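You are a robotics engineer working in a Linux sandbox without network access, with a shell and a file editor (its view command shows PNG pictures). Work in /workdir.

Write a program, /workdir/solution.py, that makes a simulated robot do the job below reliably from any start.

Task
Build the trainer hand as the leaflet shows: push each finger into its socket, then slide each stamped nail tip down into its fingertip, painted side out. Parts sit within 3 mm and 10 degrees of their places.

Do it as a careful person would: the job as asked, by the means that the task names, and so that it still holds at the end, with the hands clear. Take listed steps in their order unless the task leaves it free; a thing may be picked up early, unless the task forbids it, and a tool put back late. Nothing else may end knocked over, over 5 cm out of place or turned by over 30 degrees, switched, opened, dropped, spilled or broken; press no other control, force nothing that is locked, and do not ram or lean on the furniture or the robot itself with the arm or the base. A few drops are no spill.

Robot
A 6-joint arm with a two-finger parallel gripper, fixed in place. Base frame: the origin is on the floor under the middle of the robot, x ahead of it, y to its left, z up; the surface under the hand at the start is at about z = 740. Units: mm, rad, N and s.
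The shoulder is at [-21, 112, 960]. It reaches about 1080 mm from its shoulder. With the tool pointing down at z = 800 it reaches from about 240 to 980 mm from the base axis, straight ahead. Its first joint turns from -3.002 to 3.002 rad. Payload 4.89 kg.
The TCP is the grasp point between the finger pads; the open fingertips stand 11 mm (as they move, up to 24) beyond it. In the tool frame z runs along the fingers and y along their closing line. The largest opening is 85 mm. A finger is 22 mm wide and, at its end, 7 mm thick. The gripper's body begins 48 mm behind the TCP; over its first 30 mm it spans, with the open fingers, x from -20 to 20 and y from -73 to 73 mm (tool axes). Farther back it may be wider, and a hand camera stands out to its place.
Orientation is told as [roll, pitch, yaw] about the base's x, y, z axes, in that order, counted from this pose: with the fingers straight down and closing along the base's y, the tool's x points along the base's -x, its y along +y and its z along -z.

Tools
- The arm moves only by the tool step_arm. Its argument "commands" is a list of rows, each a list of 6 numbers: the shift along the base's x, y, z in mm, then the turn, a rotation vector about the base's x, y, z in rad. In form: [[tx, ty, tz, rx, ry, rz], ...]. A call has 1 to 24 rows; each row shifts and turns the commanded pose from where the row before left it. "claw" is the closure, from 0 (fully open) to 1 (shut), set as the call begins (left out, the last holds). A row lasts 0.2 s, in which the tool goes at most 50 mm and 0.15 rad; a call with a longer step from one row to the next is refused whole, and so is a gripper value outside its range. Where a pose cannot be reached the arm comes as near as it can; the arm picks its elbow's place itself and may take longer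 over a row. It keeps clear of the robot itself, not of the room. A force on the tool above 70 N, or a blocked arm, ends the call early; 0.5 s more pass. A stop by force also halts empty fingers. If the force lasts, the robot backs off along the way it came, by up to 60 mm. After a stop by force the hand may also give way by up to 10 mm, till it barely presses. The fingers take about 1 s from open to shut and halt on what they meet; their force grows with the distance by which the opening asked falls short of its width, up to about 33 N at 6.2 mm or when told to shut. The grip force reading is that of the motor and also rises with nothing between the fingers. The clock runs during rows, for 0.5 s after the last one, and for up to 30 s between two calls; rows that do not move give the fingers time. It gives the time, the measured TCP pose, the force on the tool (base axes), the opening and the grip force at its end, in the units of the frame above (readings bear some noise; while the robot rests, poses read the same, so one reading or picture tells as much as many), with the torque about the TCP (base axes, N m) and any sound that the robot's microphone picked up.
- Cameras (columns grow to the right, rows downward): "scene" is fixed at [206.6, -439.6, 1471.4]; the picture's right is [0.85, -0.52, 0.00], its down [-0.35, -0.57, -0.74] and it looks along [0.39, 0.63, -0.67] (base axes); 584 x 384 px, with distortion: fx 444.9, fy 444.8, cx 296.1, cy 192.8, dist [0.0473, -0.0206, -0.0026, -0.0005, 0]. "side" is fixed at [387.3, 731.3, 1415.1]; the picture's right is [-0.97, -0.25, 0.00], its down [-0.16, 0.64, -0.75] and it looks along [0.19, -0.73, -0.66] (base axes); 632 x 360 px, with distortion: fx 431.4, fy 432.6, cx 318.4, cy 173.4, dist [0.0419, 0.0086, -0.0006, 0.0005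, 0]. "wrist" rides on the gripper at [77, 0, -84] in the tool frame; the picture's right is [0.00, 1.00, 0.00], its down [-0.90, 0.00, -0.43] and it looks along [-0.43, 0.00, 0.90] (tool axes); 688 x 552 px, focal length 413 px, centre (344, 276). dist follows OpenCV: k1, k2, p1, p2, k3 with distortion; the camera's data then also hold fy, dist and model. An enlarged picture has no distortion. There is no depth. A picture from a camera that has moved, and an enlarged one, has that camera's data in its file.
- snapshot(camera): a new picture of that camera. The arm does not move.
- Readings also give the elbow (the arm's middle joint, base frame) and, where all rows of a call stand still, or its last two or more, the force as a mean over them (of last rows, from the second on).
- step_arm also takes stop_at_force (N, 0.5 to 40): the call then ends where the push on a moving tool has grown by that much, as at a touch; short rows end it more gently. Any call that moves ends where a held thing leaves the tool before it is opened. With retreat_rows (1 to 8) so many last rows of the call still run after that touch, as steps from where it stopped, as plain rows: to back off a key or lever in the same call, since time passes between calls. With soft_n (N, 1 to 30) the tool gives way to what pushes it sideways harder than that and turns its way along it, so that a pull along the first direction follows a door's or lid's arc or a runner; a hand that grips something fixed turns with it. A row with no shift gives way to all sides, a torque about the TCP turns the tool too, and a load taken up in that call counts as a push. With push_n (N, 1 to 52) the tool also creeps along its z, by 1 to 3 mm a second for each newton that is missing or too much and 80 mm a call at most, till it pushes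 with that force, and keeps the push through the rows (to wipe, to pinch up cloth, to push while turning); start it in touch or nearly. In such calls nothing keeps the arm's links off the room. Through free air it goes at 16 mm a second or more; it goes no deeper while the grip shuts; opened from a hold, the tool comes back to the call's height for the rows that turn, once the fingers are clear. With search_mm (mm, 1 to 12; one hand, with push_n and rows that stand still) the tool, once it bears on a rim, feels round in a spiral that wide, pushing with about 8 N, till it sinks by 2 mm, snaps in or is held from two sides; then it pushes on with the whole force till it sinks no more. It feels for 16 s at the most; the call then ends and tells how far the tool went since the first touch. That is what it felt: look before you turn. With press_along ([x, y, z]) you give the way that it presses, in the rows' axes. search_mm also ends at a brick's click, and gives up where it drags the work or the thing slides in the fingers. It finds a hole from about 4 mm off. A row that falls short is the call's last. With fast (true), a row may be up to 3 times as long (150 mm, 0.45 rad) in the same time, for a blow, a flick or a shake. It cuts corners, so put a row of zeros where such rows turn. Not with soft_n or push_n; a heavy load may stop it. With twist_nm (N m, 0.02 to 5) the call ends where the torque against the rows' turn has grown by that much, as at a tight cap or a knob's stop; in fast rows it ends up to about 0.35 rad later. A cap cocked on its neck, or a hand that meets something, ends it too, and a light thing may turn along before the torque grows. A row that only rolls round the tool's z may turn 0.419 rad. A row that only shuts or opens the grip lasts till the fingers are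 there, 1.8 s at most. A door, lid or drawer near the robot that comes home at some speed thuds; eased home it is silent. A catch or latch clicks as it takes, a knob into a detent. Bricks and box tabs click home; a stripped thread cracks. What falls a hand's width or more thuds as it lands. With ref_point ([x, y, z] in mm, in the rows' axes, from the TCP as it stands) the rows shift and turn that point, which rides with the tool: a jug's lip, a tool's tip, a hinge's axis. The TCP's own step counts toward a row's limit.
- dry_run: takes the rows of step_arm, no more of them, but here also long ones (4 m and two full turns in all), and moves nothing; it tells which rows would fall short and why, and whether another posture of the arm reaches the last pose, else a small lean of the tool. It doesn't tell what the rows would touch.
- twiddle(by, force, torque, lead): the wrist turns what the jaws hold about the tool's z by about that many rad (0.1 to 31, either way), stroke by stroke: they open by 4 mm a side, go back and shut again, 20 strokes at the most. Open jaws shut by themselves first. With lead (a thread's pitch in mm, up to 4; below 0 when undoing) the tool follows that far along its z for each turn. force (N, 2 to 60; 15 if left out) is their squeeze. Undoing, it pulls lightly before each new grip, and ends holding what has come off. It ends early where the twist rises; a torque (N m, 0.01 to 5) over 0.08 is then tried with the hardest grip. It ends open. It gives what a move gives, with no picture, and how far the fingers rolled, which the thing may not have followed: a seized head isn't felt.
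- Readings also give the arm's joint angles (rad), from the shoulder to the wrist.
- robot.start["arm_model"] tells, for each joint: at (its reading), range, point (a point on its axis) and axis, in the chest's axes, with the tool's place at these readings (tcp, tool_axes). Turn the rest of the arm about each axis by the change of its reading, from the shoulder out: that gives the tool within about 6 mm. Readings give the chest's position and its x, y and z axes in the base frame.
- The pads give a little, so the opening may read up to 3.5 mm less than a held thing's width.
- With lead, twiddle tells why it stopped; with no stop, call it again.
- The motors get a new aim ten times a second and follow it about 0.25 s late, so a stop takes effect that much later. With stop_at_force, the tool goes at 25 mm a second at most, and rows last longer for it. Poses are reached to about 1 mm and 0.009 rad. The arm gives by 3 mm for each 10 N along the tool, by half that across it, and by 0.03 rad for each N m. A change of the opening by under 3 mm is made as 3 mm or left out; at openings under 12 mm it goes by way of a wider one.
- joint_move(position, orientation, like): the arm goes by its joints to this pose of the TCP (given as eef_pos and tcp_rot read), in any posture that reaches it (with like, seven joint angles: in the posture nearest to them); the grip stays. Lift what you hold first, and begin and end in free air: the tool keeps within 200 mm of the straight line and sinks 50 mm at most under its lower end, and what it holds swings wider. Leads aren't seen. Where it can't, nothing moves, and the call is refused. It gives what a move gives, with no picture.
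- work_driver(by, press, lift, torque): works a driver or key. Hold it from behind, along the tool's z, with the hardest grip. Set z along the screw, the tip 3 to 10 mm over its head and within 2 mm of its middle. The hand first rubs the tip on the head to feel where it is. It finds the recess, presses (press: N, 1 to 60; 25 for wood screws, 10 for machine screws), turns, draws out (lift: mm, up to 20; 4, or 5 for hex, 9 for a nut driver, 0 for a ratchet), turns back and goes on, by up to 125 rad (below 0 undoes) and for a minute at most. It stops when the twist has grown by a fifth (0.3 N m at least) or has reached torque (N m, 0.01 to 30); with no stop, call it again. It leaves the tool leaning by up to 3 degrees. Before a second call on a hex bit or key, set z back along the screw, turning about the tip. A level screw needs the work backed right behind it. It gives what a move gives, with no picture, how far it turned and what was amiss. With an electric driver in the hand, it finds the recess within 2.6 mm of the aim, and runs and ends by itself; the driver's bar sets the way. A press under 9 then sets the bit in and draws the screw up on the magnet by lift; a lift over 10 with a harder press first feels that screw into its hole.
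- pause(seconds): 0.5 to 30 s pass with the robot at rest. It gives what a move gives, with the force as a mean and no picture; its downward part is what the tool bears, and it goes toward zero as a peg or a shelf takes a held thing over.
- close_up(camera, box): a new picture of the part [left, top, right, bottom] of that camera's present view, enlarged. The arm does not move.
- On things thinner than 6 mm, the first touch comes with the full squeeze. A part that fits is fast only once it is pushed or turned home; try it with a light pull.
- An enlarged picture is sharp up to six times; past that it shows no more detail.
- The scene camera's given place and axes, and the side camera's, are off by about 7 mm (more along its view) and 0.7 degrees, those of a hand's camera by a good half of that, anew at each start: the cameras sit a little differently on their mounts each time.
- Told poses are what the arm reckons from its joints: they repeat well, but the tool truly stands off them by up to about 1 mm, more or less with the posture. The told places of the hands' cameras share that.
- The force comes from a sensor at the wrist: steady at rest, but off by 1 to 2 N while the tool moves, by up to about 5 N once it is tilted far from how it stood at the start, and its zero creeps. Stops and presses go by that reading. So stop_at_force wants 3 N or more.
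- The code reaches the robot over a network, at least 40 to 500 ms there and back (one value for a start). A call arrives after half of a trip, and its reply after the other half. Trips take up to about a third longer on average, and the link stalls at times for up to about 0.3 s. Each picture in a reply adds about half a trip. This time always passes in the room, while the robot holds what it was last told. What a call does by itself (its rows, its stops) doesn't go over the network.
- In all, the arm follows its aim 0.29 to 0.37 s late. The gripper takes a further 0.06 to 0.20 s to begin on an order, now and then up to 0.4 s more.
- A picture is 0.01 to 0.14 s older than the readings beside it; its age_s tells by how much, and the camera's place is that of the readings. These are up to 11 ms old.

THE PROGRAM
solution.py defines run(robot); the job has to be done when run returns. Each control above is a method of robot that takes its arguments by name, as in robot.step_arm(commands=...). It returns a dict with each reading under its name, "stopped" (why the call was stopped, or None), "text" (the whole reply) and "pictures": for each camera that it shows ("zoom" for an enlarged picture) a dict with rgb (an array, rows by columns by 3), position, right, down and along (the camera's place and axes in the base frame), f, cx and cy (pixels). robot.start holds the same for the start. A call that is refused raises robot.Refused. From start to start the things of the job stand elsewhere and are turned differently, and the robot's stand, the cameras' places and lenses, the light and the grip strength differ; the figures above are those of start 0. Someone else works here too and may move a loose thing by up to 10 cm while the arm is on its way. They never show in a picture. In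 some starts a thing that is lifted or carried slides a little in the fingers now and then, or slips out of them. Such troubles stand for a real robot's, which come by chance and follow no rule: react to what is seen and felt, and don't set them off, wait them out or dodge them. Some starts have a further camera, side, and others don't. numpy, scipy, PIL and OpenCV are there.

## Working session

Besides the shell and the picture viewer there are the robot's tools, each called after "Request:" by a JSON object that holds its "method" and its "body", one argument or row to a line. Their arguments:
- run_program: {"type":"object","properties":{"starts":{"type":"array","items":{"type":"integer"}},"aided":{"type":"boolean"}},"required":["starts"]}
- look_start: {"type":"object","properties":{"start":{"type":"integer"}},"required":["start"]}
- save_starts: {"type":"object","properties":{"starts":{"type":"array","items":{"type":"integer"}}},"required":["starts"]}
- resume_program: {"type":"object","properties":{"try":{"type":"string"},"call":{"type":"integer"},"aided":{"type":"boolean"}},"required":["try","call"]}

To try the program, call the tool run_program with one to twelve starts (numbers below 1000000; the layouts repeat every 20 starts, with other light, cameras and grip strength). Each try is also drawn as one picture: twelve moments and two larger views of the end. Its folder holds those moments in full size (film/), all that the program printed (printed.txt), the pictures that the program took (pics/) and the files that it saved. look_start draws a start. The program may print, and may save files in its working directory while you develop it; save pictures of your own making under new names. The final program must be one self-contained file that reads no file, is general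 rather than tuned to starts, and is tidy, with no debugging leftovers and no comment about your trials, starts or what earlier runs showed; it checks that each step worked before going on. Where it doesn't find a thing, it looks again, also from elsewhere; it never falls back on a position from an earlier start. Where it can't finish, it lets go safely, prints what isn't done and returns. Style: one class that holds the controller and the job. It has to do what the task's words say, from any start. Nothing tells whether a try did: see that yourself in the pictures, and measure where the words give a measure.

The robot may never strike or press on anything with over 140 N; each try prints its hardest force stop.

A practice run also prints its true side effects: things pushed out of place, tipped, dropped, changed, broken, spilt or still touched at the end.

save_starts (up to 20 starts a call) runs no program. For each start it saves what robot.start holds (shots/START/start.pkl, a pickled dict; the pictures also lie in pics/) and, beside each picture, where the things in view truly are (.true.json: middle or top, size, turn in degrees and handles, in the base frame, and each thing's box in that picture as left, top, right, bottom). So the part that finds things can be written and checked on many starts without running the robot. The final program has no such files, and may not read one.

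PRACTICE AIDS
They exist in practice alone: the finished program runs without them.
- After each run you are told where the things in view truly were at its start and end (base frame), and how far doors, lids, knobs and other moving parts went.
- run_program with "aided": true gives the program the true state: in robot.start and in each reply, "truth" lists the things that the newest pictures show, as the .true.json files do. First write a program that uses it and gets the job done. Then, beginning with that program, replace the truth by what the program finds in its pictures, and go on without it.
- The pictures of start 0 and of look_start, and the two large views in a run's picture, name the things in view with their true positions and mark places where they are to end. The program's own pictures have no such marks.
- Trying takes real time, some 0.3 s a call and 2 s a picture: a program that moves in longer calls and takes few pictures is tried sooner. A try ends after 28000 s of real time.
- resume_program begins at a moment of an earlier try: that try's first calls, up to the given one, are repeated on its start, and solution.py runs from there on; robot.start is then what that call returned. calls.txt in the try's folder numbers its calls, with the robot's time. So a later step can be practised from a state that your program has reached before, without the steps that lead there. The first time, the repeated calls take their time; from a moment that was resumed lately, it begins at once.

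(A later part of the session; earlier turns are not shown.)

```bash
cd /workdir; sed -n 780,1110p src/b_job.py
```

```text
    def feasible(self, grasp, *onward):
        """Whether the arm can get to this grasp, and from there to further poses."""
        return (self.within_limit(grasp.tool, *onward) and self.open_above(grasp.tool @ shift(z=-40), grasp.opening)
                and self.reachable(grasp.tool, *onward))

    def slanted_grasp(self, part):
        """The grasp from which a turn of the wrist stands the part up, or None if there is no room for it."""
        grasp = self.propped_grasp(part) if part.shape.nail else self.lying_grasp(part, -5, 0, 45)
        roomy = grasp and (part.shape.nail or grasp.room > 6)
        return grasp if roomy and self.feasible(grasp) else None

    def take_lying(self, part, grasp):
        self.travel(grasp.tool @ shift(z=-40), grasp.opening)
        view = self.picture(apply(part.pose, [(0, 0, 0), (0, 0, part.shape.top)]), 16)
        middle = self.axis_of(part)
        found = fit_edges([(view, part.shape, carried(inv(view.pose), self.things(part) + view.hand))],
                          lambda values: [inv(view.pose) @ middle @ twist([*values[:2], 0, 0, 0, values[2]])
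                                          @ inv(middle) @ part.pose], (1, 1, .03), (3, 1.2, .8))
        if found.match < GOOD - .1:
            raise RuntimeError(f'the {part.shape.name} is no longer where it was')
        drift = shift(*middle[:3, :2] @ found.values[:2])
        part.pose = drift @ part.pose
        self.grasp(part, drift @ grasp.tool, grasp.width)
        self.step([[0, 0, 3, 0, 0, 0]])
        self.move(shift(z=42) @ self.tool)

    def laying_spots(self, part):
        """Level frames at which to let go of a part, each with the frame in which it then comes to rest.

        A finger, or a nail tip that leans, is laid flat in front of the board. A flat nail tip is let go
        over the board's edge, tilts off it and stays propped on it.
        """
        shape = part.shape
        if not shape.nail or self.leans(part):
            return [[self.board @ shift(-150, y, shape.half[0] - BOARD_THICKNESS) @ turn('z', yaw)] * 2
                    for y, yaw in product((-150, 60, 200) if shape.nail else (200, 60, -150), (90, -90, 45, -45))]
        half_x, half_y = BOARD_HALF
        edges = [self.board @ shift(x, y) @ turn('z', yaw) for x, y, yaw in
                 [(-half_x, -215, 0), (-half_x, 200, 0), (55, -half_y, 90), (-55, half_y, -90)]]
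        middle = shift(-7.5, 0, shape.half[0])
        return [(edge @ middle, edge @ turn('y', -17) @ middle) for edge in edges]

    def ways_to_take(self, part):
        """Arguments for lying_grasp: across the part's sides, or over its ends if it is short enough.

        The sides of a nail tip are thin, and give a hold only where they are off the floor.
        """
        shape = part.shape
        if self.leans(part):
            return list(product(-np.sign(part.pose[2, 2]) * np.arange(0, 19, 2), (0, 180), [0], [0]))
        if shape.nail:
            return list(product([0], (90, -90), [0], (0, 4, -4, 7, -7)))
        reach, pitches = shape.top - shape.waist - 10, (0, 20, -20, 40, -40)
        across = product((0, reach, -reach), (0, 180), pitches, [0])
        endwise = product([shape.top / 2 - shape.waist], (90, -90), pitches, (0, 5, -5))
        return [*across, *(endwise if shape.top + GAP < 85 else [])]

    def plan_lay_out(self, part):
        """A grasp of a lying part and the tool's pose for laying it down where a better grasp has room, or None."""
        shape, axis, things = part.shape, self.axis_of(part), self.things(part)
        grasps = [(self.lying_grasp(part, *way), (abs(way[0]) + abs(way[2]) + abs(way[3])) / 15)
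                  for way in self.ways_to_take(part)]
        grasps.sort(key=lambda pair: pair[1] - min(pair[0].room, 3 if shape.nail else 6))
        for (grasp, _), (spot, rest) in product(grasps, self.laying_spots(part)):
            laid, tool = Record(shape=shape, pose=rest @ inv(axis) @ part.pose), spot @ inv(axis) @ grasp.tool
            if (grasp.room > 1.5 and self.room(tool, grasp.opening, standing_out(things, spot[2, 3])) > 10
                    and self.feasible(grasp, tool) and (self.leans(part) or self.slanted_grasp(laid))):
                return grasp, tool
        return None

    def lay_out(self, part, grasp, tool):
        self.take_lying(part, grasp)
        self.travel(shift(z=25) @ tool)
        self.feel(DOWN, [4] * 4 + [.8] * 16, 4)
        self.loose.append(self.release())

    def way_out(self, part, frame):
        """How far to push a lying part along the frame's x, and whether it then lies in the open.

        It must not come nearer to anything, nor drop into a gap when it leaves what it lies on.
        """
        shape, ground = part.shape, frame[2, 3]
        things = standing_out(self.things(), min(ground, self.board[2, 3]) + 2)
        bodies = [[(model([body]), place)] for other, place in things for body in other.solids
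                  if apply(place, body.corners)[:, 2].max() > ground + 2
                  or clearance([(shape, shift(z=-4) @ part.pose)], [(model([body]), place)]) > 0]
        gaps = [min(clearance([(shape, part.pose)], body) - .5, 5) for body in bodies]
        for length in range(5, 150, 5):
            end = frame @ shift(length)
            moved = shift(z=min(0, self.support_under(end[:3, 3]) - ground)) @ end @ inv(frame) @ part.pose
            if any(clearance([(shape, moved)], body, 5) < gap for body, gap in zip(bodies, gaps)):
                break
            floors = self.floors_about(end[:3, 3], shape.half[1])
            rise = max(floors) + shape.half[0] - end[2, 3]
            across = Record(shape=shape, pose=end @ shift(0, -shape.top / 2, rise) @ turn('ZY', 90, 90))
            if length > 15 and len(floors) == 1 and self.lying_grasp(across, *self.ways_to_take(across)[0]).room > 5:
                return length, True
        return min(length - 5, 25), False

    def pushes(self, part):
        """Ways to push a lying part, each with the pose of the shut jaws on a floor beside it, and their shift.

        The cheapest is short, square to the part's middle, made with the tool upright, and ends in the open.
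        """
        dots = apply(part.pose, np.vstack([body.dots for body in part.shape.solids]))
        middle, ground = dots.mean(0), self.support_under(dots[dots[:, 2].argmin()])
        floors = {ground} | {floor for floor in self.floors_about(middle, 25) if floor > ground}
        for bearing in range(0, 360, 15):
            frame = shift(*middle[:2], ground) @ turn('z', self.board_yaw() + bearing)
            length, frees = self.way_out(part, frame)
            for floor, aside in product(floors if length >= 15 else [], range(-21, 22, 3)):
                start = frame @ shift(0, aside, floor - ground)
                x, y, z = apply(inv(start), dots).T
                if ((abs(y) < 7) & (z > 1.4)).any():
                    for rake, pitch in product((0, 18, 35), (0, 20, -20, 40, -40)):
                        run_up = 3 - (x - 6 * (z > 5) - z * np.tan(np.radians(rake)))[abs(y) < 14].min()
                        tool = (start @ shift(-run_up) @ turn('YX', rake, pitch) @ shift(-6.5, 9 * np.sign(pitch))
                                @ turn('z', 90) @ HOME @ shift(z=-fingertip(0)))
                        cost = (length / 25 + 8 * (not frees) + (aside / 8) ** 2 + rake / 12 + abs(pitch) / 5
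                                + 6 * abs(frame[:, 0] @ part.pose[:, 2]))
                        yield Record(tool=tool, way=frame[:3, 0] * (run_up + length), floor=floor, cost=cost)

    def plan_sweep(self, part):
        """The tool's pose and its shift for the cheapest push that has room, or None."""
        for push in sorted(self.pushes(part), key=lambda push: push.cost):
            if abs(self.support_under(apply(push.tool, (0, 0, fingertip(0)))) - push.floor) < 1:
                things = standing_out(self.things(), push.floor + 2)
                for tool in sorted([push.tool, push.tool @ turn('z', 180)], key=lambda tool: -tool[1, 1]):
                    stages = [shift(*push.way * share) @ tool for share in np.linspace(0, 1, 7)]
                    aloft = [shift(z=30) @ stages[0], shift(z=30) @ stages[-1]]
                    if (self.within_limit(tool) and clearance(carried(tool, gripper(0)), things, 2) > 1.5
                            and all(self.room(stage, 0, things) > 1.5 for stage in stages + aloft)
                            and all(self.open_above(stage, 0) for stage in aloft)
                            and self.reachable(stages[0], stages[-1])):
                        return tool, shift(*push.way)
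        return None

    def widen_gap(self, part):
        """Slides the palm a little away from a part that lies between the end of its base and a rack."""
        side = np.sign(apply(inv(self.palm), part.pose[:3, 3])[1])
        way, lying = shift(*self.palm[:3, 1] * -side * 22), [(part.shape, part.pose)]
        beside = standing_out(self.things(part)[:-len(self.hand())], self.palm[2, 3] + 2)
        if (clearance(lying, self.surfaces()[:1]) > 8 or self.support_under(part.pose[:3, 3]) > self.palm[2, 3] + 2
                or clearance(carried(way, self.surfaces()[:1]), beside) < -3):
            return
        for x in (8, 16, 24):
            tool = (self.palm @ shift(x, 5 + side * (BASE_HALF[1] + 10), 5) @ turn('x', -35 * side) @ HOME
                    @ shift(z=-fingertip(0)))
            if self.room(tool, 0, standing_out(self.things(), self.palm[2, 3] + 1)) > 1.5 and self.reachable(tool):
                self.travel(tool, 0)
                self.step(self.rows([way @ tool], 4), stop_at_force=10)
                self.move(self.tool @ shift(z=-30))
                return

    def sweep(self, part):
        """Pushes a lying part away from what hems it in, with the flat of the shut jaws brushing the floor."""
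        self.loose = [other for other in self.loose if other is not part]
        plan = self.plan_sweep(part)
        self.loose.append(part)
        if not plan:
            self.widen_gap(part)
            raise RuntimeError(f'there was no room to take the {part.shape.name}')
        tool, way = plan
        self.travel(shift(z=30) @ tool, 0)
        self.feel(DOWN, [4] * 6 + [.7] * 16, 3.5)
        start = self.tool
        for rise in (0, .3, .6, .6):
            aloft = shift(z=start[2, 3] + rise - self.tool[2, 3]) @ self.tool
            if not self.step(self.rows([aloft, shift(z=rise) @ way @ start], 5), stop_at_force=8):
                break
        part.pose = shift(*(self.tool - start)[:2, 3]) @ part.pose
        self.move(shift(z=30) @ self.tool)

    def stand_up(self, part):
        """Stands a lying part in a free hole of its rack, from where it can be taken from above."""
        shape, grasp = part.shape, self.slanted_grasp(part)
        for _ in range(4):
            if grasp:
                break
            plan = self.plan_lay_out(part)
            if plan:
                self.lay_out(part, *plan)
            else:
                self.sweep(part)
            seen = self.lying_part(self.axis_of(part)[:3, 3], [shape], self.things(part))
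            if not seen:
                raise RuntimeError(f'the {shape.name} is not where it was put')
            part.pose = seen.pose
            grasp = self.slanted_grasp(part)
        spot = grasp and self.plan_rack(part, inv(grasp.tool) @ part.pose, grasp.width)
        if not spot:
            raise RuntimeError(f'there is no room to stand the {shape.name} up')
        self.take_lying(part, grasp)
        if not self.rack(spot):
            raise RuntimeError(f'the {shape.name} does not go into the rack')
        if shape.nail:
            part = self.standing_nail(self.look_at_nails(), spot.hole, shape)
        else:
            middle, yaw = apply(spot.pose, (0, 0, shape.top / 2)), self.board_yaw()
            self.loose.append(part)
            views = [self.look(middle, 110, 200, 65, yaw), self.look(middle, 10, 220, 50, yaw)]
            self.loose.pop()
            part = self.standing_finger(views, spot.hole, [shape])
        if not part or part.shape is not shape:
            raise RuntimeError(f'the {shape.name} does not stand in the rack')
        self.loose.append(part)
        return part

    # ------------------------------------------------------------ the job

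    def seat_of(self, place, shape):
        """The pose of a part that is home in this place."""
        if not shape.nail:
            return self.palm @ shift(*SOCKETS[place]) @ shift(z=-PEG)
        finger, on_palm = self.seated.get((place, False)) or (KINDS[place], shift(*SOCKETS[place]) @ shift(z=-PEG))
        return self.palm @ on_palm @ shift(SLOT_WALL - NAIL_THICKNESS / 2 - .15, 0, finger.top - SLOT_DEPTH)

    def sight_seat(self, view, place, shape):
        """Measures the socket, or the fingertip, that is about to take the held part."""
        load = carried(self.tool, self.load())
        if not shape.nail:
            found = fit_pose([view], PALM, self.palm, (1, 1, .3, 0, 0, .008), (4, 1.5, .6), load,
                             (0, 0, 100), self.seated.values())
            if found.match < GOOD:
                raise RuntimeError('the palm is no longer where it was')
            self.palm = found.pose
            return
        finger, on_palm = self.seated[place, False]
        others = load + carried(self.palm, [thing for key, thing in self.seated.items() if key != (place, False)])
        found = fit_pose([view], finger, self.palm @ on_palm, (.7, .7, .2, 0, 0, .03), (2.5, 1, .5, .4), others)
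        if found.match < GOOD - .05:
            raise RuntimeError(f'the {place} finger is no longer where it was')
        self.seated[place, False] = finger, inv(self.palm) @ found.pose

    def fit_part(self, place, shape):
        """Takes a part of this shape, pushes it home in its place, and checks that it sits there."""
        seat = self.seat_of(place, shape)
        if not self.held:
            parts = [part for part in self.loose if part.shape is shape]
            if not parts:
                raise RuntimeError(f'no {shape.name} is to be seen')
            self.take_upright(parts[0] if parts[0].upright else self.stand_up(parts[0]), seat)
        part = self.held
        self.travel(shift(z=shape.depth + (25 if shape.nail else 35)) @ seat @ inv(part.grip))
        view = self.picture([apply(seat, (0, 0, shape.depth)), apply(self.tool @ part.grip, (0, 0, shape.top))],
                            11 if shape.nail else 18)
        self.check_grip(view)
        self.sight_seat(view, place, shape)
        seat = self.seat_of(place, shape)
        if not self.enter(seat, shape.depth):
            raise RuntimeError(f'the {shape.name} does not go in')
        self.push_home(seat)
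        self.release()
        view = self.picture(apply(seat, [(0, 0, shape.depth), (0, 0, shape.top)]), 14)
        found = fit_pose([view], shape, seat, (.3, .2, 1.5, 0, .01, .04), (4, 1.5, .6), self.things())
        self.seated[place, shape.nail] = shape, inv(self.palm) @ seat
        if found.match < GOOD or abs(found.pose[2, 3] - seat[2, 3]) > 1.8:
            self.check_hand(self.look_at_hand())
        if (place, shape.nail) not in self.seated:
            raise RuntimeError(f'the {shape.name} does not sit in its place')

    def set_down(self):
        """Lays the held part down on a free spot in front of the board."""
        things, level_tool = self.things()[1:], turn('z', self.board_yaw()) @ HOME
        spots = [shift(*apply(self.board, (-150, y, 125))) @ level_tool for y in (60, -60, 180, -180)]
        self.travel(max(spots, key=lambda spot: self.room(shift(z=-110) @ spot, 85, things)))
        self.feel(DOWN, [4] * 36, 4)
        self.release(2 * GAP)

    def recover(self):
        """Finds everything afresh. A part that is held upright gets a second chance before it goes back."""
        part = self.held
        if part:
            self.survey_hand()
            part.setbacks += 1
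            if part.upright and part.setbacks < 2 and any(part.shape is shape for _, shape in self.open_steps()[:1]):
                return
            spot = part.setbacks < 3 and self.plan_rack(part, part.grip, part.width)
            if not (spot and self.rack(spot)):
                self.set_down()
        self.loose = []
        self.survey_parts(self.survey_hand())

    def undone(self):
        return [(place, shape) for place, shape in JOB if (place, shape.nail) not in self.seated]

    def open_steps(self):
        """The steps that can be taken now and have not been given up, in their order."""
        return [(place, shape) for place, shape in self.undone()
                if self.setbacks[place, shape.nail] < TRIES and (not shape.nail or (place, False) in self.seated)]

    def finish(self):
        """Puts down whatever is still held, moves clear, and tells what is not done."""
        part, self.held = self.held, None
        if part:
            self.feel(DOWN, [4] * 130, 4)
            self.set_jaws(min(85, self.opening + 20))
        self.step([[0, 0, 30, 0, 0, 0]] * 3)
        for place, shape in self.undone():
            print(f'Not done: the {shape.name} ({place})')

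    def run(self):
        surveyed, finished = False, False
        while not finished and self.setbacks['survey'] < TRIES:
            step = 'survey'
            try:
                if not surveyed:
                    self.recover()
                    surveyed = True
                steps = self.open_steps()
                if steps:
                    step = steps[0][0], steps[0][1].nail
                    self.fit_part(*steps[0])
                    continue
                fitted = len(self.seated)
                self.check_hand(self.look_at_hand())
                if len(self.seated) < fitted:
                    raise RuntimeError('a part has left its place')
                finished = True
            except (RuntimeError, ValueError, self.robot.Refused) as trouble:
                print(f'Setback: {trouble}')
                self.setbacks[step] += 1
                surveyed = False
        self.finish()


def run(robot):
    HandBuilder(robot).run()
```

```bash
cd /workdir; sed -n 1,330p src/a_geo.py
```

```text
"""Builds the trainer hand: five fingers into the palm, then five nail tips into the fingers.

Things are located by fitting the edges of simple models to the wrist camera's pictures. The same
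models keep the gripper clear of its surroundings. Poses are 4 x 4 matrices, lengths are in mm.
"""
from collections import Counter
from functools import lru_cache
from itertools import product
from types import SimpleNamespace as Record

import cv2
import numpy as np
from numpy.linalg import inv, norm
from scipy.spatial import ConvexHull
from scipy.spatial.transform import Rotation


# ---------------------------------------------------------------- poses

def pose(rotation=np.eye(3), place=(0, 0, 0)):
    matrix = np.eye(4)
    matrix[:3, :3], matrix[:3, 3] = rotation, place
    return matrix


def shift(x=0, y=0, z=0):
    return pose(place=(x, y, z))


def turn(axes, *degrees):
    return pose(Rotation.from_euler(axes, np.squeeze(degrees), degrees=True).as_matrix())


def twist(six):
    """A shift (mm) and a rotation vector (rad) as a pose."""
    return pose(cv2.Rodrigues(np.array(six[3:], float))[0], six[:3])


def untwist(matrix):
    return np.r_[matrix[:3, 3], Rotation.from_matrix(matrix[:3, :3]).as_rotvec()]


def apply(matrix, points):
    return np.asarray(points, float) @ matrix[:3, :3].T + matrix[:3, 3]


def heading(vector):
    return np.degrees(np.arctan2(vector[1], vector[0]))


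def wrap(degrees):
    return (degrees + 180) % 360 - 180


# ---------------------------------------------------------------- models

# What marks an edge: the change of (L, a, b) towards its inside, and the worth of any other change.
ANY, DARK, SKIN, BLUE = (0, 0, 0, .7), (-1, 0, 0, .1), (0, 2.5, 0, .5), (0, 0, -1, .2)
UP = (0, 0, 1)


def solid(points, cue=None):
    """A convex body. With a cue, its outline is looked for in pictures."""
    points = np.asarray(points, float)
    hull = ConvexHull(points)
    ends = points[hull.simplices[:, [0, 1, 1, 2, 2, 0]].reshape(-1, 2)]
    dots = (ends[:, :1] + np.linspace(0, 1, 25)[:, None] * (ends[:, 1:] - ends[:, :1])).reshape(-1, 3)
    dots = dots[np.unique(np.round(dots / 2.5), axis=0, return_index=True)[1]]
    centre = (points.min(0) + points.max(0)) / 2
    return Record(corners=points[hull.vertices], planes=np.unique(hull.equations.round(4), axis=0),
                  dots=np.vstack([dots, points]), centre=centre,
                  radius=norm(points - centre, axis=1).max(), cue=cue)


def box(xs, ys, zs, cue=None):
    return solid([(x, y, z) for x in xs for y in ys for z in zs], cue)


def level(outline, z, x=0, y=0):
    return np.c_[np.asarray(outline, float) + (x, y), np.full(len(outline), z)]


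def oval(half_x, half_y, power=3, count=24):
    angles = np.arange(count) * 2 * np.pi / count
    unit = np.c_[np.cos(angles), np.sin(angles)]
    return np.sign(unit) * np.abs(unit) ** (2 / power) * (half_x, half_y)


def rounded(half_x, half_y, radius):
    """A rectangle with round corners, anticlockwise."""
    return np.array([((half_x - radius) * sx + radius * np.cos(a), (half_y - radius) * sy + radius * np.sin(a))
                     for k, (sx, sy) in enumerate([(1, 1), (-1, 1), (-1, -1), (1, -1)])
                     for a in np.linspace(k, k + 1, 5 if radius else 1) * np.pi / 2])


def block(half_x, half_y, radius, foot, height, cue):
    """An upright block with round corners and a slightly bevelled top."""
    x, y, z = foot
    return solid(np.vstack([level(rounded(half_x - inset, half_y - inset, radius), z + rise, x, y)
                            for rise, inset in [(0, 0), (height - .8, 0), (height, .8)]]), cue)


def polygon(radius, sides):
    angles = (np.arange(sides) + .5) * 2 * np.pi / sides
    return radius / np.cos(np.pi / sides) * np.c_[np.cos(angles), np.sin(angles)]


def keyed(radius, flat):
    """The D section of pegs and sockets, flat towards +x."""
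    ring = polygon(radius, 12)[1:-1]
    ring[0] += (ring[1] - ring[0]) * (flat - ring[0, 0]) / (ring[1, 0] - ring[0, 0])
    ring[-1] = ring[0] * (1, -1)
    return ring


def creases(points, facing=UP, cue=ANY, closed=True, sunk=False):
    """Edges through the points, seen from the side they face, with their inside on the left.

    Sunk edges lie at the foot of a bevel, and so face their inside as well.
    """
    starts = np.asarray(points, float)
    starts, ends = (starts, np.roll(starts, -1, 0)) if closed else (starts[:-1], starts[1:])
    facings = np.tile(facing, (len(starts), 1))
    if sunk:
        facings = .7 * (facings + np.cross(facing, ends - starts) / norm(ends - starts, axis=1)[:, None])
    return list(np.c_[starts, ends, facings, np.tile(cue, (len(starts), 1))])


def model(solids, lines=(), **facts):
    return Record(solids=solids, lines=np.reshape(lines, (-1, 13)), **facts)


PEG, NAIL_LENGTH, NAIL_THICKNESS, SLOT_DEPTH, SLOT_WALL = 16, 34, 3.1, 15, -3.3


def finger_model(name, length, half_x, half_y):
    """The origin is the foot of the peg, z runs to the tip, and the slot opens towards -x."""
    top, wall, bulk = PEG + length, SLOT_WALL, half_x - 8.5
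    rings = [(PEG, .7, .7, .7), (PEG + .8, 0, 0, 0)] + [
        (top - depth, back * (1 + .2 * bulk), front * (1 + .6 * bulk), side) for depth, back, front, side in
        [(8, 0, 0, 0), (5, .65, .35, .05), (3.5, 1.3, .5, .25), (2, 2.5, .75, .5), (1, 3.65, 1.05, .7),
         (0, 6.7, 1.65, 1.2)]]
    body = [level(oval(half_x - (back + front) / 2, .985 * half_y - side), z, x=(front - back) / 2)
            for z, back, front, side in rings]
    peg = [level(keyed(4.5, 2.6), 0), level(keyed(5.5, 3.5), 1.2), level(keyed(5.5, 3.5), PEG)]
    mouth = [(wall - 2.8, -4.65), (wall - 1.8, -6.85), (wall, -6.85), (wall, 6.85), (wall - 1.8, 6.85),
             (wall - 2.8, 4.65)]
    bevel = [(wall - 2, -7.45), (wall + .6, -7.45), (wall + .6, 7.45), (wall - 2, 7.45)]
    window = [(.8, 4.65, 1.5), (.3, 4.65, 12), (.1, 3.4, 14.5), (0, 1.5, 15.5)]
    window = [(x - half_x, side * y, top - depth)
              for side in (-1, 1) for x, y, depth in window[::-side]]
    lines = (creases(level(mouth, top - .6), cue=DARK, closed=False, sunk=True)
             + creases(level(bevel, top), closed=False)
             + creases(window[::-1], facing=(-1, 0, 0), cue=DARK, closed=False))
    return model([solid(np.vstack(body), SKIN), solid(np.vstack(peg), ANY)], lines, name=name, nail=False,
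                 top=top, waist=(top + PEG) / 2, half=(half_x, half_y), depth=PEG, held_length=25)


def nail_model(name):
    """The origin is the middle of the foot, z runs to the free edge, and the paint faces -x."""
    rings = [(0, 4.2, 2), (1.5, 5.5, 2.6), (4.5, 6.5, 3.1), (21, 6.5, 3.1), (30, 5.5, 3), (33, 4.7, 2.6),
             (NAIL_LENGTH, 3.9, 2.1)]
    points = [(NAIL_THICKNESS / 2 - rise * crown, across * half, z) for z, half, crown in rings
              for across, rise in [(-1, 0), (-1, .42), (-.5, .83), (0, 1), (.5, .83), (1, .42), (1, 0)]]
    return model([solid(points, ANY)], name=name, nail=True, top=NAIL_LENGTH, waist=NAIL_LENGTH / 2,
                 half=(NAIL_THICKNESS / 2, 6.5), depth=SLOT_DEPTH, held_length=15)


LONG = finger_model('long finger', 84, 8.5, 10)
MEDIUM = finger_model('medium finger', 70, 8.5, 10)
LITTLE = finger_model('little finger', 56, 8, 9.5)
THUMB = finger_model('thumb', 46, 10, 11.5)
FINGERS = [LONG, MEDIUM, LITTLE, THUMB]
NAILS = [nail_model(f'{paint} nail tip') for paint in ('blue swirl', 'white snowflake', 'teal penguin')]
SWIRL, SNOWFLAKE, PENGUIN = NAILS

# The leaflet, in the order of its steps: place, finger, nail tip, and the socket's mouth on the palm.
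LEAFLET = [('index', MEDIUM, SWIRL, (0, 38.34, 100)), ('thumb', THUMB, PENGUIN, (0, 68.9, 66)),
           ('middle', LONG, SWIRL, (0, 12.78, 100)), ('ring', MEDIUM, SNOWFLAKE, (0, -12.78, 100)),
           ('little', LITTLE, SWIRL, (0, -38.34, 100))]
KINDS, SOCKETS = ({row[0]: row[column] for row in LEAFLET} for column in (1, 3))
JOB = [(row[0], row[column]) for column in (1, 2) for row in LEAFLET]
BASE_HALF, BASE_RADIUS = (50, 75), 18


def palm_model():
    """The origin lies under the middle of the four finger sockets; the thumb is towards +y."""
    body = [level(oval(x, y, 3.5), z) for x, y, z in [(16, 27, 12), (16, 46, 62), (15.5, 51.5, 85), (13, 50.5, 100)]]
    ball = [level(oval(10, 10, 2), 28, y=28), level(oval(13, 13, 2), 54, y=67), level(oval(12, 12.5, 2), 66, y=68.9)]
    lines = []
    for *_, (x, y, z) in LEAFLET:
        lines += creases(level(keyed(7.28, 5.27), z, x, y))
        lines += creases(level(keyed(5.72, 3.7), z - 1.45, x, y), cue=DARK, sunk=True)
    base = block(*BASE_HALF, BASE_RADIUS, (0, 5, 0), 12, DARK)
    return model([base, solid(np.vstack(body)), solid(np.vstack(ball))], lines)


BOARD_HALF, BOARD_THICKNESS = (80, 310), 8
HOLES = [(-20, y, 16) for y in (116, 158, 200, 242, 284)]
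SLOTS = [(-21.8, y, 11) for y in (-111, -153, -195, -237, -279)]


def board_model():
    """The origin is the middle of the plate's top; the finger rack is towards +y."""
    solids = [block(*BOARD_HALF, 8, (0, 0, -BOARD_THICKNESS), BOARD_THICKNESS, BLUE),
              block(17, 102.5, 0, (-20, 200, 0), 16, ANY), block(13, 102, 0, (-20, -195, 0), 11, ANY)]
    lines = []
    for x, y, z in HOLES:
        lines += creases(level(polygon(6, 8), z - 1, x, y), cue=DARK, sunk=True)
    for x, y, z in SLOTS:
        lines += creases(level(rounded(3, 7.9, 0), z, x, y), cue=DARK)
    return model(solids, lines)


PALM, BOARD = palm_model(), board_model()

HOME = pose(np.diag([-1., 1, -1]))                       # the tool pointing down
MOUNT = shift(76.9, 0, -84.6) @ turn('ZX', 90, -25.5)    # the wrist camera on the tool, as drawn


def fingertip(opening):
    """How far the pads' ends stand beyond the TCP."""
    return np.sqrt(63 ** 2 - (opening / 2 - 5.7) ** 2) - 39.6


def jaw_model():
    """One jaw. The origin is the middle of the pad's end on its gripping face, y points outwards."""
    face = [(-11, -37.5), (11, -37.5)] + [(x, z - 11) for x, z in rounded(11, 11, 3)[:10]]
    pad = solid([(x, y, z) for x, z in face for y in (0, 6.5)], ANY)
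    seam = [(1.55, -3), (1.55, -37.5), (6.5, -37.5)]
    lines = [line for side in (-1, 1)
             for line in creases([(11 * side, y, z) for y, z in seam], (side, 0, 0), closed=False)]
    return model([pad, box((-7, 7), (6.5, 12.5), (-39, -6.5)), box((-13.5, 13.5), (1, 31), (-55, -39))], lines)


JAW = jaw_model()
LINKS = model([box((-19.5, 19.5), (-42, 42), (-100, -49)), box((-54, -31), (-20, 20), (-120, -82)),
               solid(np.vstack([level(polygon(38, 12), z) for z in (-190, -100)])),
               solid(np.vstack([level(polygon(55, 12), z) for z in (-300, -190)]))])
CAMERA = model([box((62, 97), (-14, 14), (-115, -82))])
WRIST, UPPER_ARM, FOREARM, ARM_OFFSET = 242, 425, 392, 134
WRIST_LINK, CROSS_LINK, FOREARM_LINK = (model([solid(np.vstack([level(polygon(56, 12), z) for z in ends]))])
                                        for ends in [(-100, 60), (-190, 60), (-45, 250)])


def jaw_poses(opening):
    return [turn('z', side) @ shift(0, opening / 2 + .1, fingertip(opening)) for side in (0, 180)]


@lru_cache
def gripper(opening):
    """The gripper as (model, pose in the tool frame) pairs, without the camera."""
    def bar(half_x, ends):
        return solid([(x, y + dy, z + dz) for x in (-half_x, half_x) for y, z in ends for dy, dz in polygon(6, 8)])

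    half, tip = opening / 2, fingertip(opening)
    bars = model([bar(13.5, [(half + 24.5, tip - 50), (55 + .1 * opening, -63 - .3 * opening)]),
                  bar(19.5, [(half + 7.5, tip - 44.5), (13.2, -77.5)])])
    return ([(JAW, jaw) for jaw in jaw_poses(opening)]
            + [(bars, np.eye(4)), (bars, turn('z', 180)), (LINKS, np.eye(4))])


def pointing(direction, place):
    """A pose at this place whose z runs in this direction."""
    slope = np.degrees(np.arctan2(norm(direction[:2]), direction[2]))
    return shift(*place) @ turn('ZY', heading(direction), slope)


def wrist_joints(tool, shoulder):
    """The turn of the arm's upright plane, and the wrist's last and middle joint counted from the shoulder."""
    wrist = apply(tool, (0, 0, -WRIST)) - shoulder
    plane = turn('z', heading(wrist) - np.degrees(np.arcsin(min(1, ARM_OFFSET / norm(wrist[:2])))))
    forward = np.cross(tool[:3, 2], plane[:3, 1])
    return plane, wrist, wrist - 100 * forward / norm(forward)


def arm(tool, shoulder):
    """The wrist's links and the forearm, as (model, pose) pairs, when the tool is at this pose."""
    plane, wrist, joint = wrist_joints(tool, shoulder)
    left, forward = plane[:3, 1], wrist - joint
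    out, _, up = apply(inv(plane), joint)
    span = np.hypot(out, up)
    bend = np.arccos(np.clip((FOREARM ** 2 + span ** 2 - UPPER_ARM ** 2) / (2 * FOREARM * span), -1, 1))
    slope = np.arctan2(up, out) - bend
    to_elbow = apply(plane, (-np.cos(slope), 0, -np.sin(slope)))
    return [(WRIST_LINK, pointing(forward, shoulder + wrist)), (CROSS_LINK, pointing(left, shoulder + joint)),
            (FOREARM_LINK, pointing(to_elbow, shoulder + joint - ARM_OFFSET * left))]


def carried(matrix, things):
    return [(shape, matrix @ place) for shape, place in things]


def standing_out(things, height):
    """The things, less those of their solids that do not reach above this height."""
    return [(model([body for body in shape.solids if apply(place, body.corners)[:, 2].max() > height]), place)
            for shape, place in things]


def clearance(movers, things, enough=25):
    """The least gap between two lists of (model, pose) pairs, up to `enough`."""
    def reach_in(a, b, b_from_a):
        return (apply(b_from_a, a.dots) @ b.planes[:, :3].T + b.planes[:, 3]).max(1).min()

    least = enough
    for shape, place in movers:
        for other, other_place in things:
            relative = inv(other_place) @ place
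            for a in shape.solids:
                centre = apply(relative, a.centre)
                for b in other.solids:
                    if (b.planes[:, :3] @ centre + b.planes[:, 3]).max() - a.radius < least:
                        least = min(least, reach_in(a, b, relative), reach_in(b, a, inv(relative)))
    return least


# ---------------------------------------------------------------- pictures

def project(view, points):
    """Pixels of points given in the camera's frame."""
    return points[..., :2] / np.maximum(points[..., 2:], 1) * view.focal + view.centre


def on_plane(view, pixels, height):
    """Where the rays through these pixels meet a level plane."""
    pixels = np.reshape(pixels, (-1, 2))
    rays = np.c_[(pixels - view.centre) / view.focal, np.ones(len(pixels))] @ view.pose[:3, :3].T
    eye = view.pose[:3, 3]
    return eye + rays * (height - eye[2]) / np.minimum(rays[:, 2:], -.05)
```

```bash
cd /workdir; sed -n 330,550p src/a_geo.py; cat src/z_dev.py src/z_drop.py
```

```text
def covered(view, things, grow=0):
    """The mask of the pixels that these things take up."""
    mask = np.zeros(view.lab.shape[:2], np.uint8)
    for shape, place in carried(inv(view.pose), things):
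        for body in shape.solids:
            points = apply(place, body.corners)
            points = points[points[:, 2] > 20]
            if len(points) > 2:
                hull = cv2.convexHull(project(view, points).round().astype(np.int32))
                cv2.fillConvexPoly(mask, hull, 1)
                cv2.polylines(mask, [hull], True, 1, 1 + int(min(200, 2 * grow * view.focal / points[:, 2].mean())))
    return mask > 0


def hidden(points, body, place, grow):
    """Which points (camera frame) lie behind the body, when that is grown by so much."""
    centre, ranges = apply(place, body.centre), norm(points, axis=1)
    near = norm(np.cross(points, centre), axis=1) < (body.radius + grow) * ranges
    result = np.zeros(len(points), bool)
    if near.any():
        normals = body.planes[:, :3] @ place[:3, :3].T
        slope = points[near] @ normals.T
        crossing = (normals @ place[:3, 3] - body.planes[:, 3] + grow) / np.where(slope == 0, 1e-9, slope)
        enter, leave = np.where(slope < 0, crossing, 0).max(1), np.where(slope >= 0, crossing, 2).min(1)
        result[near] = enter < np.minimum(leave, 1 - 2.5 / ranges[near])
    return result


def edge_points(view, shape, place, blockers):
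    """Points on the model's visible edges (model frame), their inward normals in the picture, their
    cues, and how many pixels apart they are."""
    eye = inv(place)[:3, 3]
    sight = eye - shape.lines[:, :3]
    lines = [shape.lines[(sight * shape.lines[:, 6:9]).sum(1) > .3 * norm(sight, axis=1)]]
    for body in shape.solids:
        corners = apply(place, body.corners)
        if body.cue and corners[:, 2].min() > 20:
            rim = cv2.convexHull(project(view, corners).astype(np.float32), clockwise=True, returnPoints=False)
            lines.append(np.array(creases(body.corners[rim[:, 0]], cue=body.cue)))
    lines = np.vstack(lines)
    span = project(view, apply(place, lines[:, 3:6])) - project(view, apply(place, lines[:, :3]))
    lengths = norm(span, axis=1) + 1e-9
    ends = np.cumsum(np.minimum(lengths, 6000))
    steps = np.arange(1, ends.max(initial=0), 3)
    line = np.searchsorted(ends, steps)
    share = (ends[line] - steps) / np.diff(ends, prepend=0)[line]
    points = lines[line, 3:6] + share[:, None] * (lines[line, :3] - lines[line, 3:6])
    seen = apply(place, points)
    pixels = project(view, seen)
    keep = ((pixels > 3) & (pixels < np.array(view.lab.shape[1::-1]) - 4)).all(1) & (seen[:, 2] > 20)
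    every = 1 + keep.sum() // 400
    keep &= np.arange(len(keep)) % every == 0
    for (other, other_place), grow in [((shape, place), -.2)] + [(thing, .6) for thing in blockers]:
        for body in other.solids:
            keep[keep] = ~hidden(seen[keep], body, other_place, grow)
    normals = span[line][:, ::-1] * (1, -1) / lengths[line, None]
    return points[keep], normals[keep], lines[line[keep], 9:], 3 * every


STEPS = np.arange(-16, 17)


def edge_evidence(view, pixels, normals, cues, stride):
    """Across each edge point, at STEPS times the stride: how clear an edge there is, and just where."""
    across = STEPS * stride[:, None]
    gap = np.maximum(1.2, .75 * stride)[:, None]
    change = 0
    for sign in (-1, 1):
        for aside in (-1.5, 0, 1.5):
            at = pixels[:, None] + (across + sign * gap)[..., None] * normals[:, None]
            at = (at + aside * normals[:, None, ::-1] * (1, -1)).astype(np.float32)
            change = change + sign / 3 * cv2.remap(view.lab, at, None, cv2.INTER_LINEAR, None, cv2.BORDER_REPLICATE)
    strength = np.maximum((change * cues[:, None, :3]).sum(2), cues[:, 3:] * norm(change, axis=2))
    before, after = np.roll(strength, 1, 1), np.roll(strength, -1, 1)
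    peak = (strength >= before) & (strength > after) & (abs(STEPS) < STEPS[-1])
    fine = np.where(peak, .5 * (before - after) / np.minimum(before - 2 * strength + after, -1e-6), 0)
    strength = np.maximum(strength - view.grain, 0)
    return peak * strength / (strength + 3), across + fine * stride[:, None]


def vote(evidence, slopes):
    """The parameters that bring most edge points onto evidence, by a random search from several seeds."""
    table = cv2.GaussianBlur(evidence, (9, 1), 1.6, borderType=cv2.BORDER_CONSTANT)
    table[:, [0, -1]] = 0
    random, rows, count = np.random.default_rng(0), np.arange(len(slopes)), slopes.shape[1]

    def worth(tries):
        cells = np.clip(tries @ slopes.T + STEPS[-1] + .5, 0, len(STEPS) - 1).astype(int)
        return table[rows, cells].mean(-1) * (1 - .01 * (tries ** 2).mean(-1))

    tries = random.normal(size=(1000, count)) * np.linspace(0, 2, 1000)[:, None] ** .5
    seeds = tries[np.argsort(-worth(tries))[:12]]
    for scatter in (1, .6, .3, .15):
        tries = seeds[:, None] + random.normal(size=(12, 40, count)) * np.linspace(0, scatter, 40)[:, None]
        seeds = tries[np.arange(12), worth(tries).argmax(1)]
    return seeds[worth(seeds).argmax()]


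def fit_edges(items, placing, spread, reaches):
    """Fits parameters, a priori zero give or take `spread`, to the edges in pictures.

    items: (view, model, blockers in the camera's frame); placing(parameters) gives each model's pose in
    its camera's frame. Edges are sought within each of `reaches` (mm) in turn, the first time by a vote.
    The result holds the parameters, how well the edges match (0 to 1), and their support: the length
    of those that were found less that of the others, which ranks rival models.
    """
    spread = np.asarray(spread, float)
    count = len(spread)
    state, match, support = np.zeros(count), 0, -np.inf
    for stage, reach in enumerate(reaches):
        places = placing(state * spread)
        nudged = [placing((state + .01 * unit) * spread) for unit in np.eye(count)]
        columns = []
        for k, (view, shape, blockers) in enumerate(items):
            points, normals, cues, spacing = edge_points(view, shape, places[k], blockers)
            if len(points):
                seen = apply(places[k], points)
                pixels, scale = project(view, seen), view.focal / seen[:, 2]
                slopes = [((project(view, apply(other[k], points)) - pixels) * normals).sum(1) / .01
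                          for other in nudged]
                stride = np.maximum(reach * scale / STEPS[-1], .4)
                columns.append((np.transpose(slopes), scale, spacing / scale, stride,
                                *edge_evidence(view, pixels, normals, cues, stride)))
        if not columns:
            return Record(values=state * spread, match=0, support=-np.inf)
        slopes, scale, length, stride, evidence, where = (np.concatenate(column) for column in zip(*columns))
        rows, step = np.arange(len(slopes)), np.zeros(count)
        if stage == 0:
            step = vote(evidence, slopes / stride[:, None])
        for narrow in (.26, .2, .2, .16, .14, .12):
            width = narrow * np.maximum(reach * scale, 5)
            pull = evidence * np.exp(-.5 * ((where - (slopes @ step)[:, None]) / width[:, None]) ** 2)
            best = pull.argmax(1)
            weights = .3 * (pull[rows, best] / width) ** 2
            step = np.linalg.solve(slopes.T @ (slopes * weights[:, None]) + np.eye(count),
                                   slopes.T @ (weights * where[rows, best]) - state)
        state = state + step
        miss = (where - (slopes @ step)[:, None]) / np.maximum(1.2, .3 * scale)[:, None]
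        matches = (evidence * np.exp(-.5 * miss ** 2)).max(1)
        match, support = matches.sum() / max(len(matches), 25), (matches - .45) @ length
    return Record(values=state * spread, match=match, support=support)


def fit_pose(views, shape, guess, spread, reaches, others=(), pivot=(0, 0, 0), riders=()):
    """Fits a model, with any that ride on it, near a guess. `spread` is in its frame, about the pivot."""
    spread = np.asarray(spread, float)
    free = spread > 0
    before, after = guess @ shift(*pivot), inv(shift(*pivot))
    group = [(shape, np.eye(4)), *riders]

    def placed(values):
        six = np.zeros(6)
        six[free] = values
        return before @ twist(six) @ after

    items, eyes, mounts = [], [], []
    for view, (k, (member, mount)) in product(views, enumerate(group)):
        eye = inv(view.pose)
        items.append((view, member, carried(eye, [*others, *view.hand, *carried(guess, group[:k] + group[k + 1:])])))
        eyes.append(eye)
        mounts.append(mount)
    eyes, mounts = np.array(eyes), np.array(mounts)
    result = fit_edges(items, lambda values: eyes @ placed(values) @ mounts, spread[free], reaches)
    result.shape, result.pose = shape, placed(result.values)
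    return result


def best(fits):
    return max(fits, key=lambda fit: fit.support)


def make_view(picture, correction, opening, tint=(0, 0)):
    """A wrist picture in Lab colours, with the camera's true pose and the gripper's parts.

    Its redness and yellowness count from `tint` and do not depend on how brightly a thing is lit.
    """
    axes = Rotation.from_matrix(np.c_[picture['right'], picture['down'], picture['along']])
    told = pose(axes.as_matrix(), picture['position'])
    lab = cv2.cvtColor(np.asarray(picture['rgb'], np.float32) / 255, cv2.COLOR_RGB2Lab)
    lab = cv2.GaussianBlur(lab, (0, 0), .8)
    tool = told @ inv(MOUNT)
    return Record(lab=lab, light=lab[..., 0], red=lab[..., 1] / (lab[..., 0] + 16) - tint[0],
                  yellow=lab[..., 2] / (lab[..., 0] + 16) - tint[1],
                  grain=np.median(norm(lab[:, 2:] - lab[:, :-2], axis=2)),
                  told=told, pose=told @ correction, tool=tool, opening=opening,
                  focal=picture['f'], centre=np.array([picture['cx'], picture['cy']]) - .5,
                  hand=carried(tool, gripper(round(opening))))


def blobs(mask, clean=3, most=8):
    """The pixels (column, row) of each patch in the mask, the largest first."""
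    mask = cv2.morphologyEx(mask.astype(np.uint8), cv2.MORPH_OPEN, np.ones((clean, clean)))
    _, labels, stats, _ = cv2.connectedComponentsWithStats(mask)
    return [np.argwhere(labels == k)[:, ::-1] for k in 1 + np.argsort(-stats[1:, cv2.CC_STAT_AREA])[:most]]


def rectangle(points):
    """The least rectangle round level points: its pose, with y along the longer side, and its two sides."""
    (x, y), sides, angle = cv2.minAreaRect(points[:, :2].astype(np.float32))
    angle += 90 * (sides[0] > sides[1])
    return shift(x, y, points[:, 2].mean()) @ turn('z', (angle + 90) % 180 - 90), min(sides), max(sides)


def base_along(outline):
    """The level pose of the palm's base whose rim takes in most of an outline, parts of it being hidden."""
    choices = []
    for yaw, *sides in product(range(0, 180, 3), (-1, 1), (-1, 1)):
        points = apply(turn('z', -yaw), outline)[:, :2]
        centre = (np.percentile(points * sides, 92, axis=0) - BASE_HALF) * sides
        beyond = abs(points - centre) - BASE_HALF + BASE_RADIUS
        off_rim = norm(np.maximum(beyond, 0), axis=1) - BASE_RADIUS
        choices.append((np.exp(-(off_rim / 3) ** 2).sum(), yaw, *centre))
    _, yaw, x, y = max(choices)
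    return turn('z', yaw) @ shift(x, y)


# ======== development only ========
import pickle as _pk, time as _t, sys as _sys
_log = open('log.txt', 'w'); _views = []; _t0 = _t.time(); _B = []
np.set_printoptions(precision=2, suppress=True, linewidth=200)
def _say(*a): print(f'[{_B[0].reply["clock"]:.0f}]' if _B else '', *a, file=_log, flush=True)
_mv = make_view
def make_view(picture, correction, opening, tint=(0, 0)):
    v = _mv(picture, correction, opening, tint); v.id = len(_views); _views.append(v); v.rgb = picture['rgb']; v.marks = {}
    _pk.dump(dict(picture, opening=opening, m=untwist(correction), tint=tuple(tint), rgb=cv2.imencode('.png', picture['rgb'])[1]), open(f'v{v.id:03d}.pkl', 'wb'))
    _say('picture', v.id, _sys._getframe(2).f_code.co_name, v.tool[:3, 3])
    for old in _views[:-12]:
        if hasattr(old, 'lab') and old.id not in _keep: _flush(old); del old.lab, old.red, old.yellow, old.light, old.rgb
    return v
_keep = set()
def _flush(v):
    im = v.rgb[:, :, ::-1].copy()
    for uv, ok in v.marks.values():
        for a, b in uv: cv2.circle(im, (int(a * 16), int(b * 16)), 12, (0, 255, 0) if ok else (0, 0, 255), -1, cv2.LINE_AA, 4)
    cv2.imwrite(f'o{v.id:03d}.jpg', im)
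_best = best
def best(fits):
    r = _best(fits)
    if r.match > .3 and _sys._getframe(1).f_code.co_name not in ('standing_finger', 'find_palm'): _say('   best', _sys._getframe(1).f_code.co_name, getattr(getattr(r, 'shape', 0), 'name', ''), r.pose[:3, 3], round(float(r.match), 2))
    return r
_fe = fit_edges
def fit_edges(items, placing, spread, reaches):
    r = _fe(items, placing, spread, reaches)
    f = _sys._getframe(1)
    while f.f_code.co_name in ('fit_pose', '<genexpr>', 'fit', 'best'):
        many = many or f.f_code.co_name == '<genexpr>' if 'many' in dir() else f.f_code.co_name == '<genexpr>'
        f = f.f_back
    who = f.f_code.co_name
    if 'many' in dir() and many or who == 'fit_in_hole': return r
    _say('   fit', who, getattr(items[0][1], 'name', ''), sorted({i[0].id for i in items}), r.values * np.where(np.array(spread) < .19, 57.3, 1) if who != 'check_grip' else r.values * [1, 1, 1, 57.3, 57.3, 57.3], round(float(r.match), 2), round(max(-999, float(r.support))))
    for k, ((v, sh, bl), M) in enumerate(zip(items, placing(r.values)) if who != 'check_grip' else []):
        P = edge_points(v, sh, M, bl)[0]
        v.marks[who, k, len(v.marks) if who.startswith(('stand', 'survey')) else 0] = project(v, apply(M, P))[::2], r.match > GOOD
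    return r
def _wrap(name, after):
    old = getattr(HandBuilder, name)
    def new(self, *a, **k):
        r = old(self, *a, **k); after(self, r, *a, **k); return r
    setattr(HandBuilder, name, new)
_wrap('feel', lambda s, r, way, strides, force: _say('   feel', force, s.reply['stopped'], s.tool[:3, 3], s.reply['wrist_force'], s.opening, 'foot', (s.tool @ s.held.grip)[:3, 3] if s.held else ''))
_wrap('grasp', lambda s, r, part, tool, width: _say('grasped', part.shape.name, s.opening, round(width, 1), (inv(tool) @ s.tool)[:3, 3]))
_wrap('plan_sweep', lambda s, r, part: r and _say('sweep', r[0][:3, 3], r[0][:3, 2], r[0][:3, 1], r[1][:3, 3]))
_wrap('push_home', lambda s, r, seat: _say('pushed', s.off_seat(seat)))
_wrap('enter', lambda s, r, seat, depth, least=5: _say('insert', r, seat[:3, 3], (s.tool @ s.held.grip)[:3, 3] - seat[:3, 3]))
_st = HandBuilder.note
def _note(s, reply):
    _st(s, reply)
    if 'push' in str(reply.get('text'))[:300] or 'sweep' in (_sys._getframe(2).f_code.co_name, _sys._getframe(3).f_code.co_name if _sys._getframe(2).f_back else ''): _say('   text', s.tool[:3, 3], reply.get('wrist_force'), str(reply.get('text'))[:200].replace('\n', ' '))
    if reply.get('stopped') and 'changed by as much' not in reply['stopped']: _say('STOP', reply['stopped'][:90], s.tool[:3, 3], s.opening, reply['wrist_force'])
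HandBuilder.note = _note
_cg = HandBuilder.check_grip
def _check(s, view):
    g = s.held.grip; _keep.discard(-1)
    try: _cg(s, view)
    finally:
        P = shift(z=fingertip(s.opening) - 8); d = untwist(inv(P) @ s.held.grip @ inv(g) @ P) * [1, 1, 1, 57.3, 57.3, 57.3]
        _say('   grip', 'SLID' if norm(d) > 2.5 else '', d)
        view.marks['grip'] = project(view, apply(inv(view.pose) @ view.tool @ s.held.grip, edge_points(view, s.held.shape, inv(view.pose) @ view.tool @ s.held.grip, carried(inv(view.pose), view.hand))[0]))[::2], True
HandBuilder.check_grip = _check
_wrap('find_board', lambda s, r: _keep.add(r.id))
_wrap('recover', lambda s, r: _say('survey', s.board[:3, 3], round(s.board_yaw(), 1), s.palm[:3, 3], round(heading(s.palm[:, 0]), 1), [(p.shape.name[:6], apply(inv(s.board) @ p.pose, (0, 0, p.shape.waist)).round().tolist(), round(heading(p.pose[:, 2])), round(np.degrees(np.arcsin(p.pose[2, 2]))), round(p.pose[2, 0], 1).item()) for p in s.loose if p.pose[2, 2] < .99], 'missing', [k.name[:6] for k in s.missing(FINGERS + NAILS)]))
_wrap('fit_part', lambda s, r, place, shape: _say('== DONE', place, shape.name))
_print = print; _last = ['']
def print(*a, **k):
    if 'file' in k or a[0] != _last[0]: _print(*a, **k)
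    if 'file' not in k: _last[0] = a[0]
    if 'file' not in k: _say('!!', *a)
def run(robot):
    if 'arm_model' not in robot.start:
        robot.start = dict(robot.step_arm(commands=[[0] * 6]), arm_model={'point': [[60, 0, 0]]})
    b = HandBuilder(robot); _B.append(b)
    if _STATE:
        b.correction, b.board, b.palm = map(np.array, _STATE); b.calibrated = True
        for place, shape in JOB[:_SEED]: b.seated[place, shape.nail] = shape, inv(b.palm) @ b.seat_of(place, shape)
    try: b.run()
    finally:
        for v in _views:
            if hasattr(v, 'rgb'): _flush(v)
        _print('clock', b.reply['clock'], 'real', round(_t.time() - _t0), 'cpu', round(_t.process_time()), 'pictures', len(_views))
_stp = HandBuilder.step
def _step1(s, rows, **o):
    r = _stp(s, rows, **o)
    if r and _sys._getframe(1).f_code.co_name in ('ease', '_step') and o.get('stop_at_force') == 9:
        _say('EASE STOP', s.tool[:3, 3], s.tool[:3, 2], s.tool[:3, 0], s.opening, s.reply['wrist_force'], s.reply['ft_torque'], s.reply['joint angles'], 'room', s.room(s.tool, s.opening, s.things()))
        s.picture(); 
        for cam in ('scene', 'side'):
            try: cv2.imwrite(f'stop{s.reply["clock"]:.0f}_{cam}.png', s.robot.snapshot(camera=cam)['pictures'][cam]['rgb'][:, :, ::-1])
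            except Exception as e: pass
        if _MOST == 0: raise SystemExit
    return r
HandBuilder.step = _step1
_fa = front_at
def front_at(view, place):
    r = _fa(view, place)
    if _sys._getframe(1).f_code.co_name in ('standing_nail', 'lying_part') and paint_at(view, place) is SNOWFLAKE:
        face = covered(view, [(model([box((-.1, .1), (-4, 4), (13, 30))]), place)])
        _say('   white', _sys._getframe(1).f_code.co_name[:5], view.id, round(float(np.ptp(np.percentile(view.yellow[face], (3, 97)))), 2), place[:3, 3])
    return r

_rng = np.random.default_rng(); _dropped = set(); _plan = {}
_step0 = HandBuilder.step
def _step(s, rows, **o):
    part = s.held
    if part and 'claw' not in o:
        if not hasattr(part, 'fate'):
            key = s.undone()[0][0], part.shape.nail
            part.fate = None
            if key not in _dropped and len(_dropped) < _MOST and _rng.random() < (_PN if part.shape.nail else _PF):
                part.fate = _rng.choice([0, 1, 2, 3], p=[.4, .4, .1, .1]); part.key = key
        if part.fate is not None:
            part.fate -= 1
            if part.fate < 0:
                _dropped.add(part.key); part.fate = None
                moving = max(1, len(rows) - 2); k = int(_rng.integers(0, moving)) if moving > 1 else 1
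                _step0(s, rows[:k], **o)
                s.held = None; at = (s.tool @ part.grip)[:3, 3]
                _step0(s, rows[k:k + 2] + [REST], claw=float(np.interp(s.opening + 9, OPENINGS, CLAWS)))
                _step0(s, [REST], claw=1.)
                _say('!! DROP', part.shape.name, apply(inv(s.board), at)); _print('DROP', part.shape.name[:6], apply(inv(s.board), at).round())
                raise RuntimeError('slip')
    return _step0(s, rows, **o)
HandBuilder.step = _step
```

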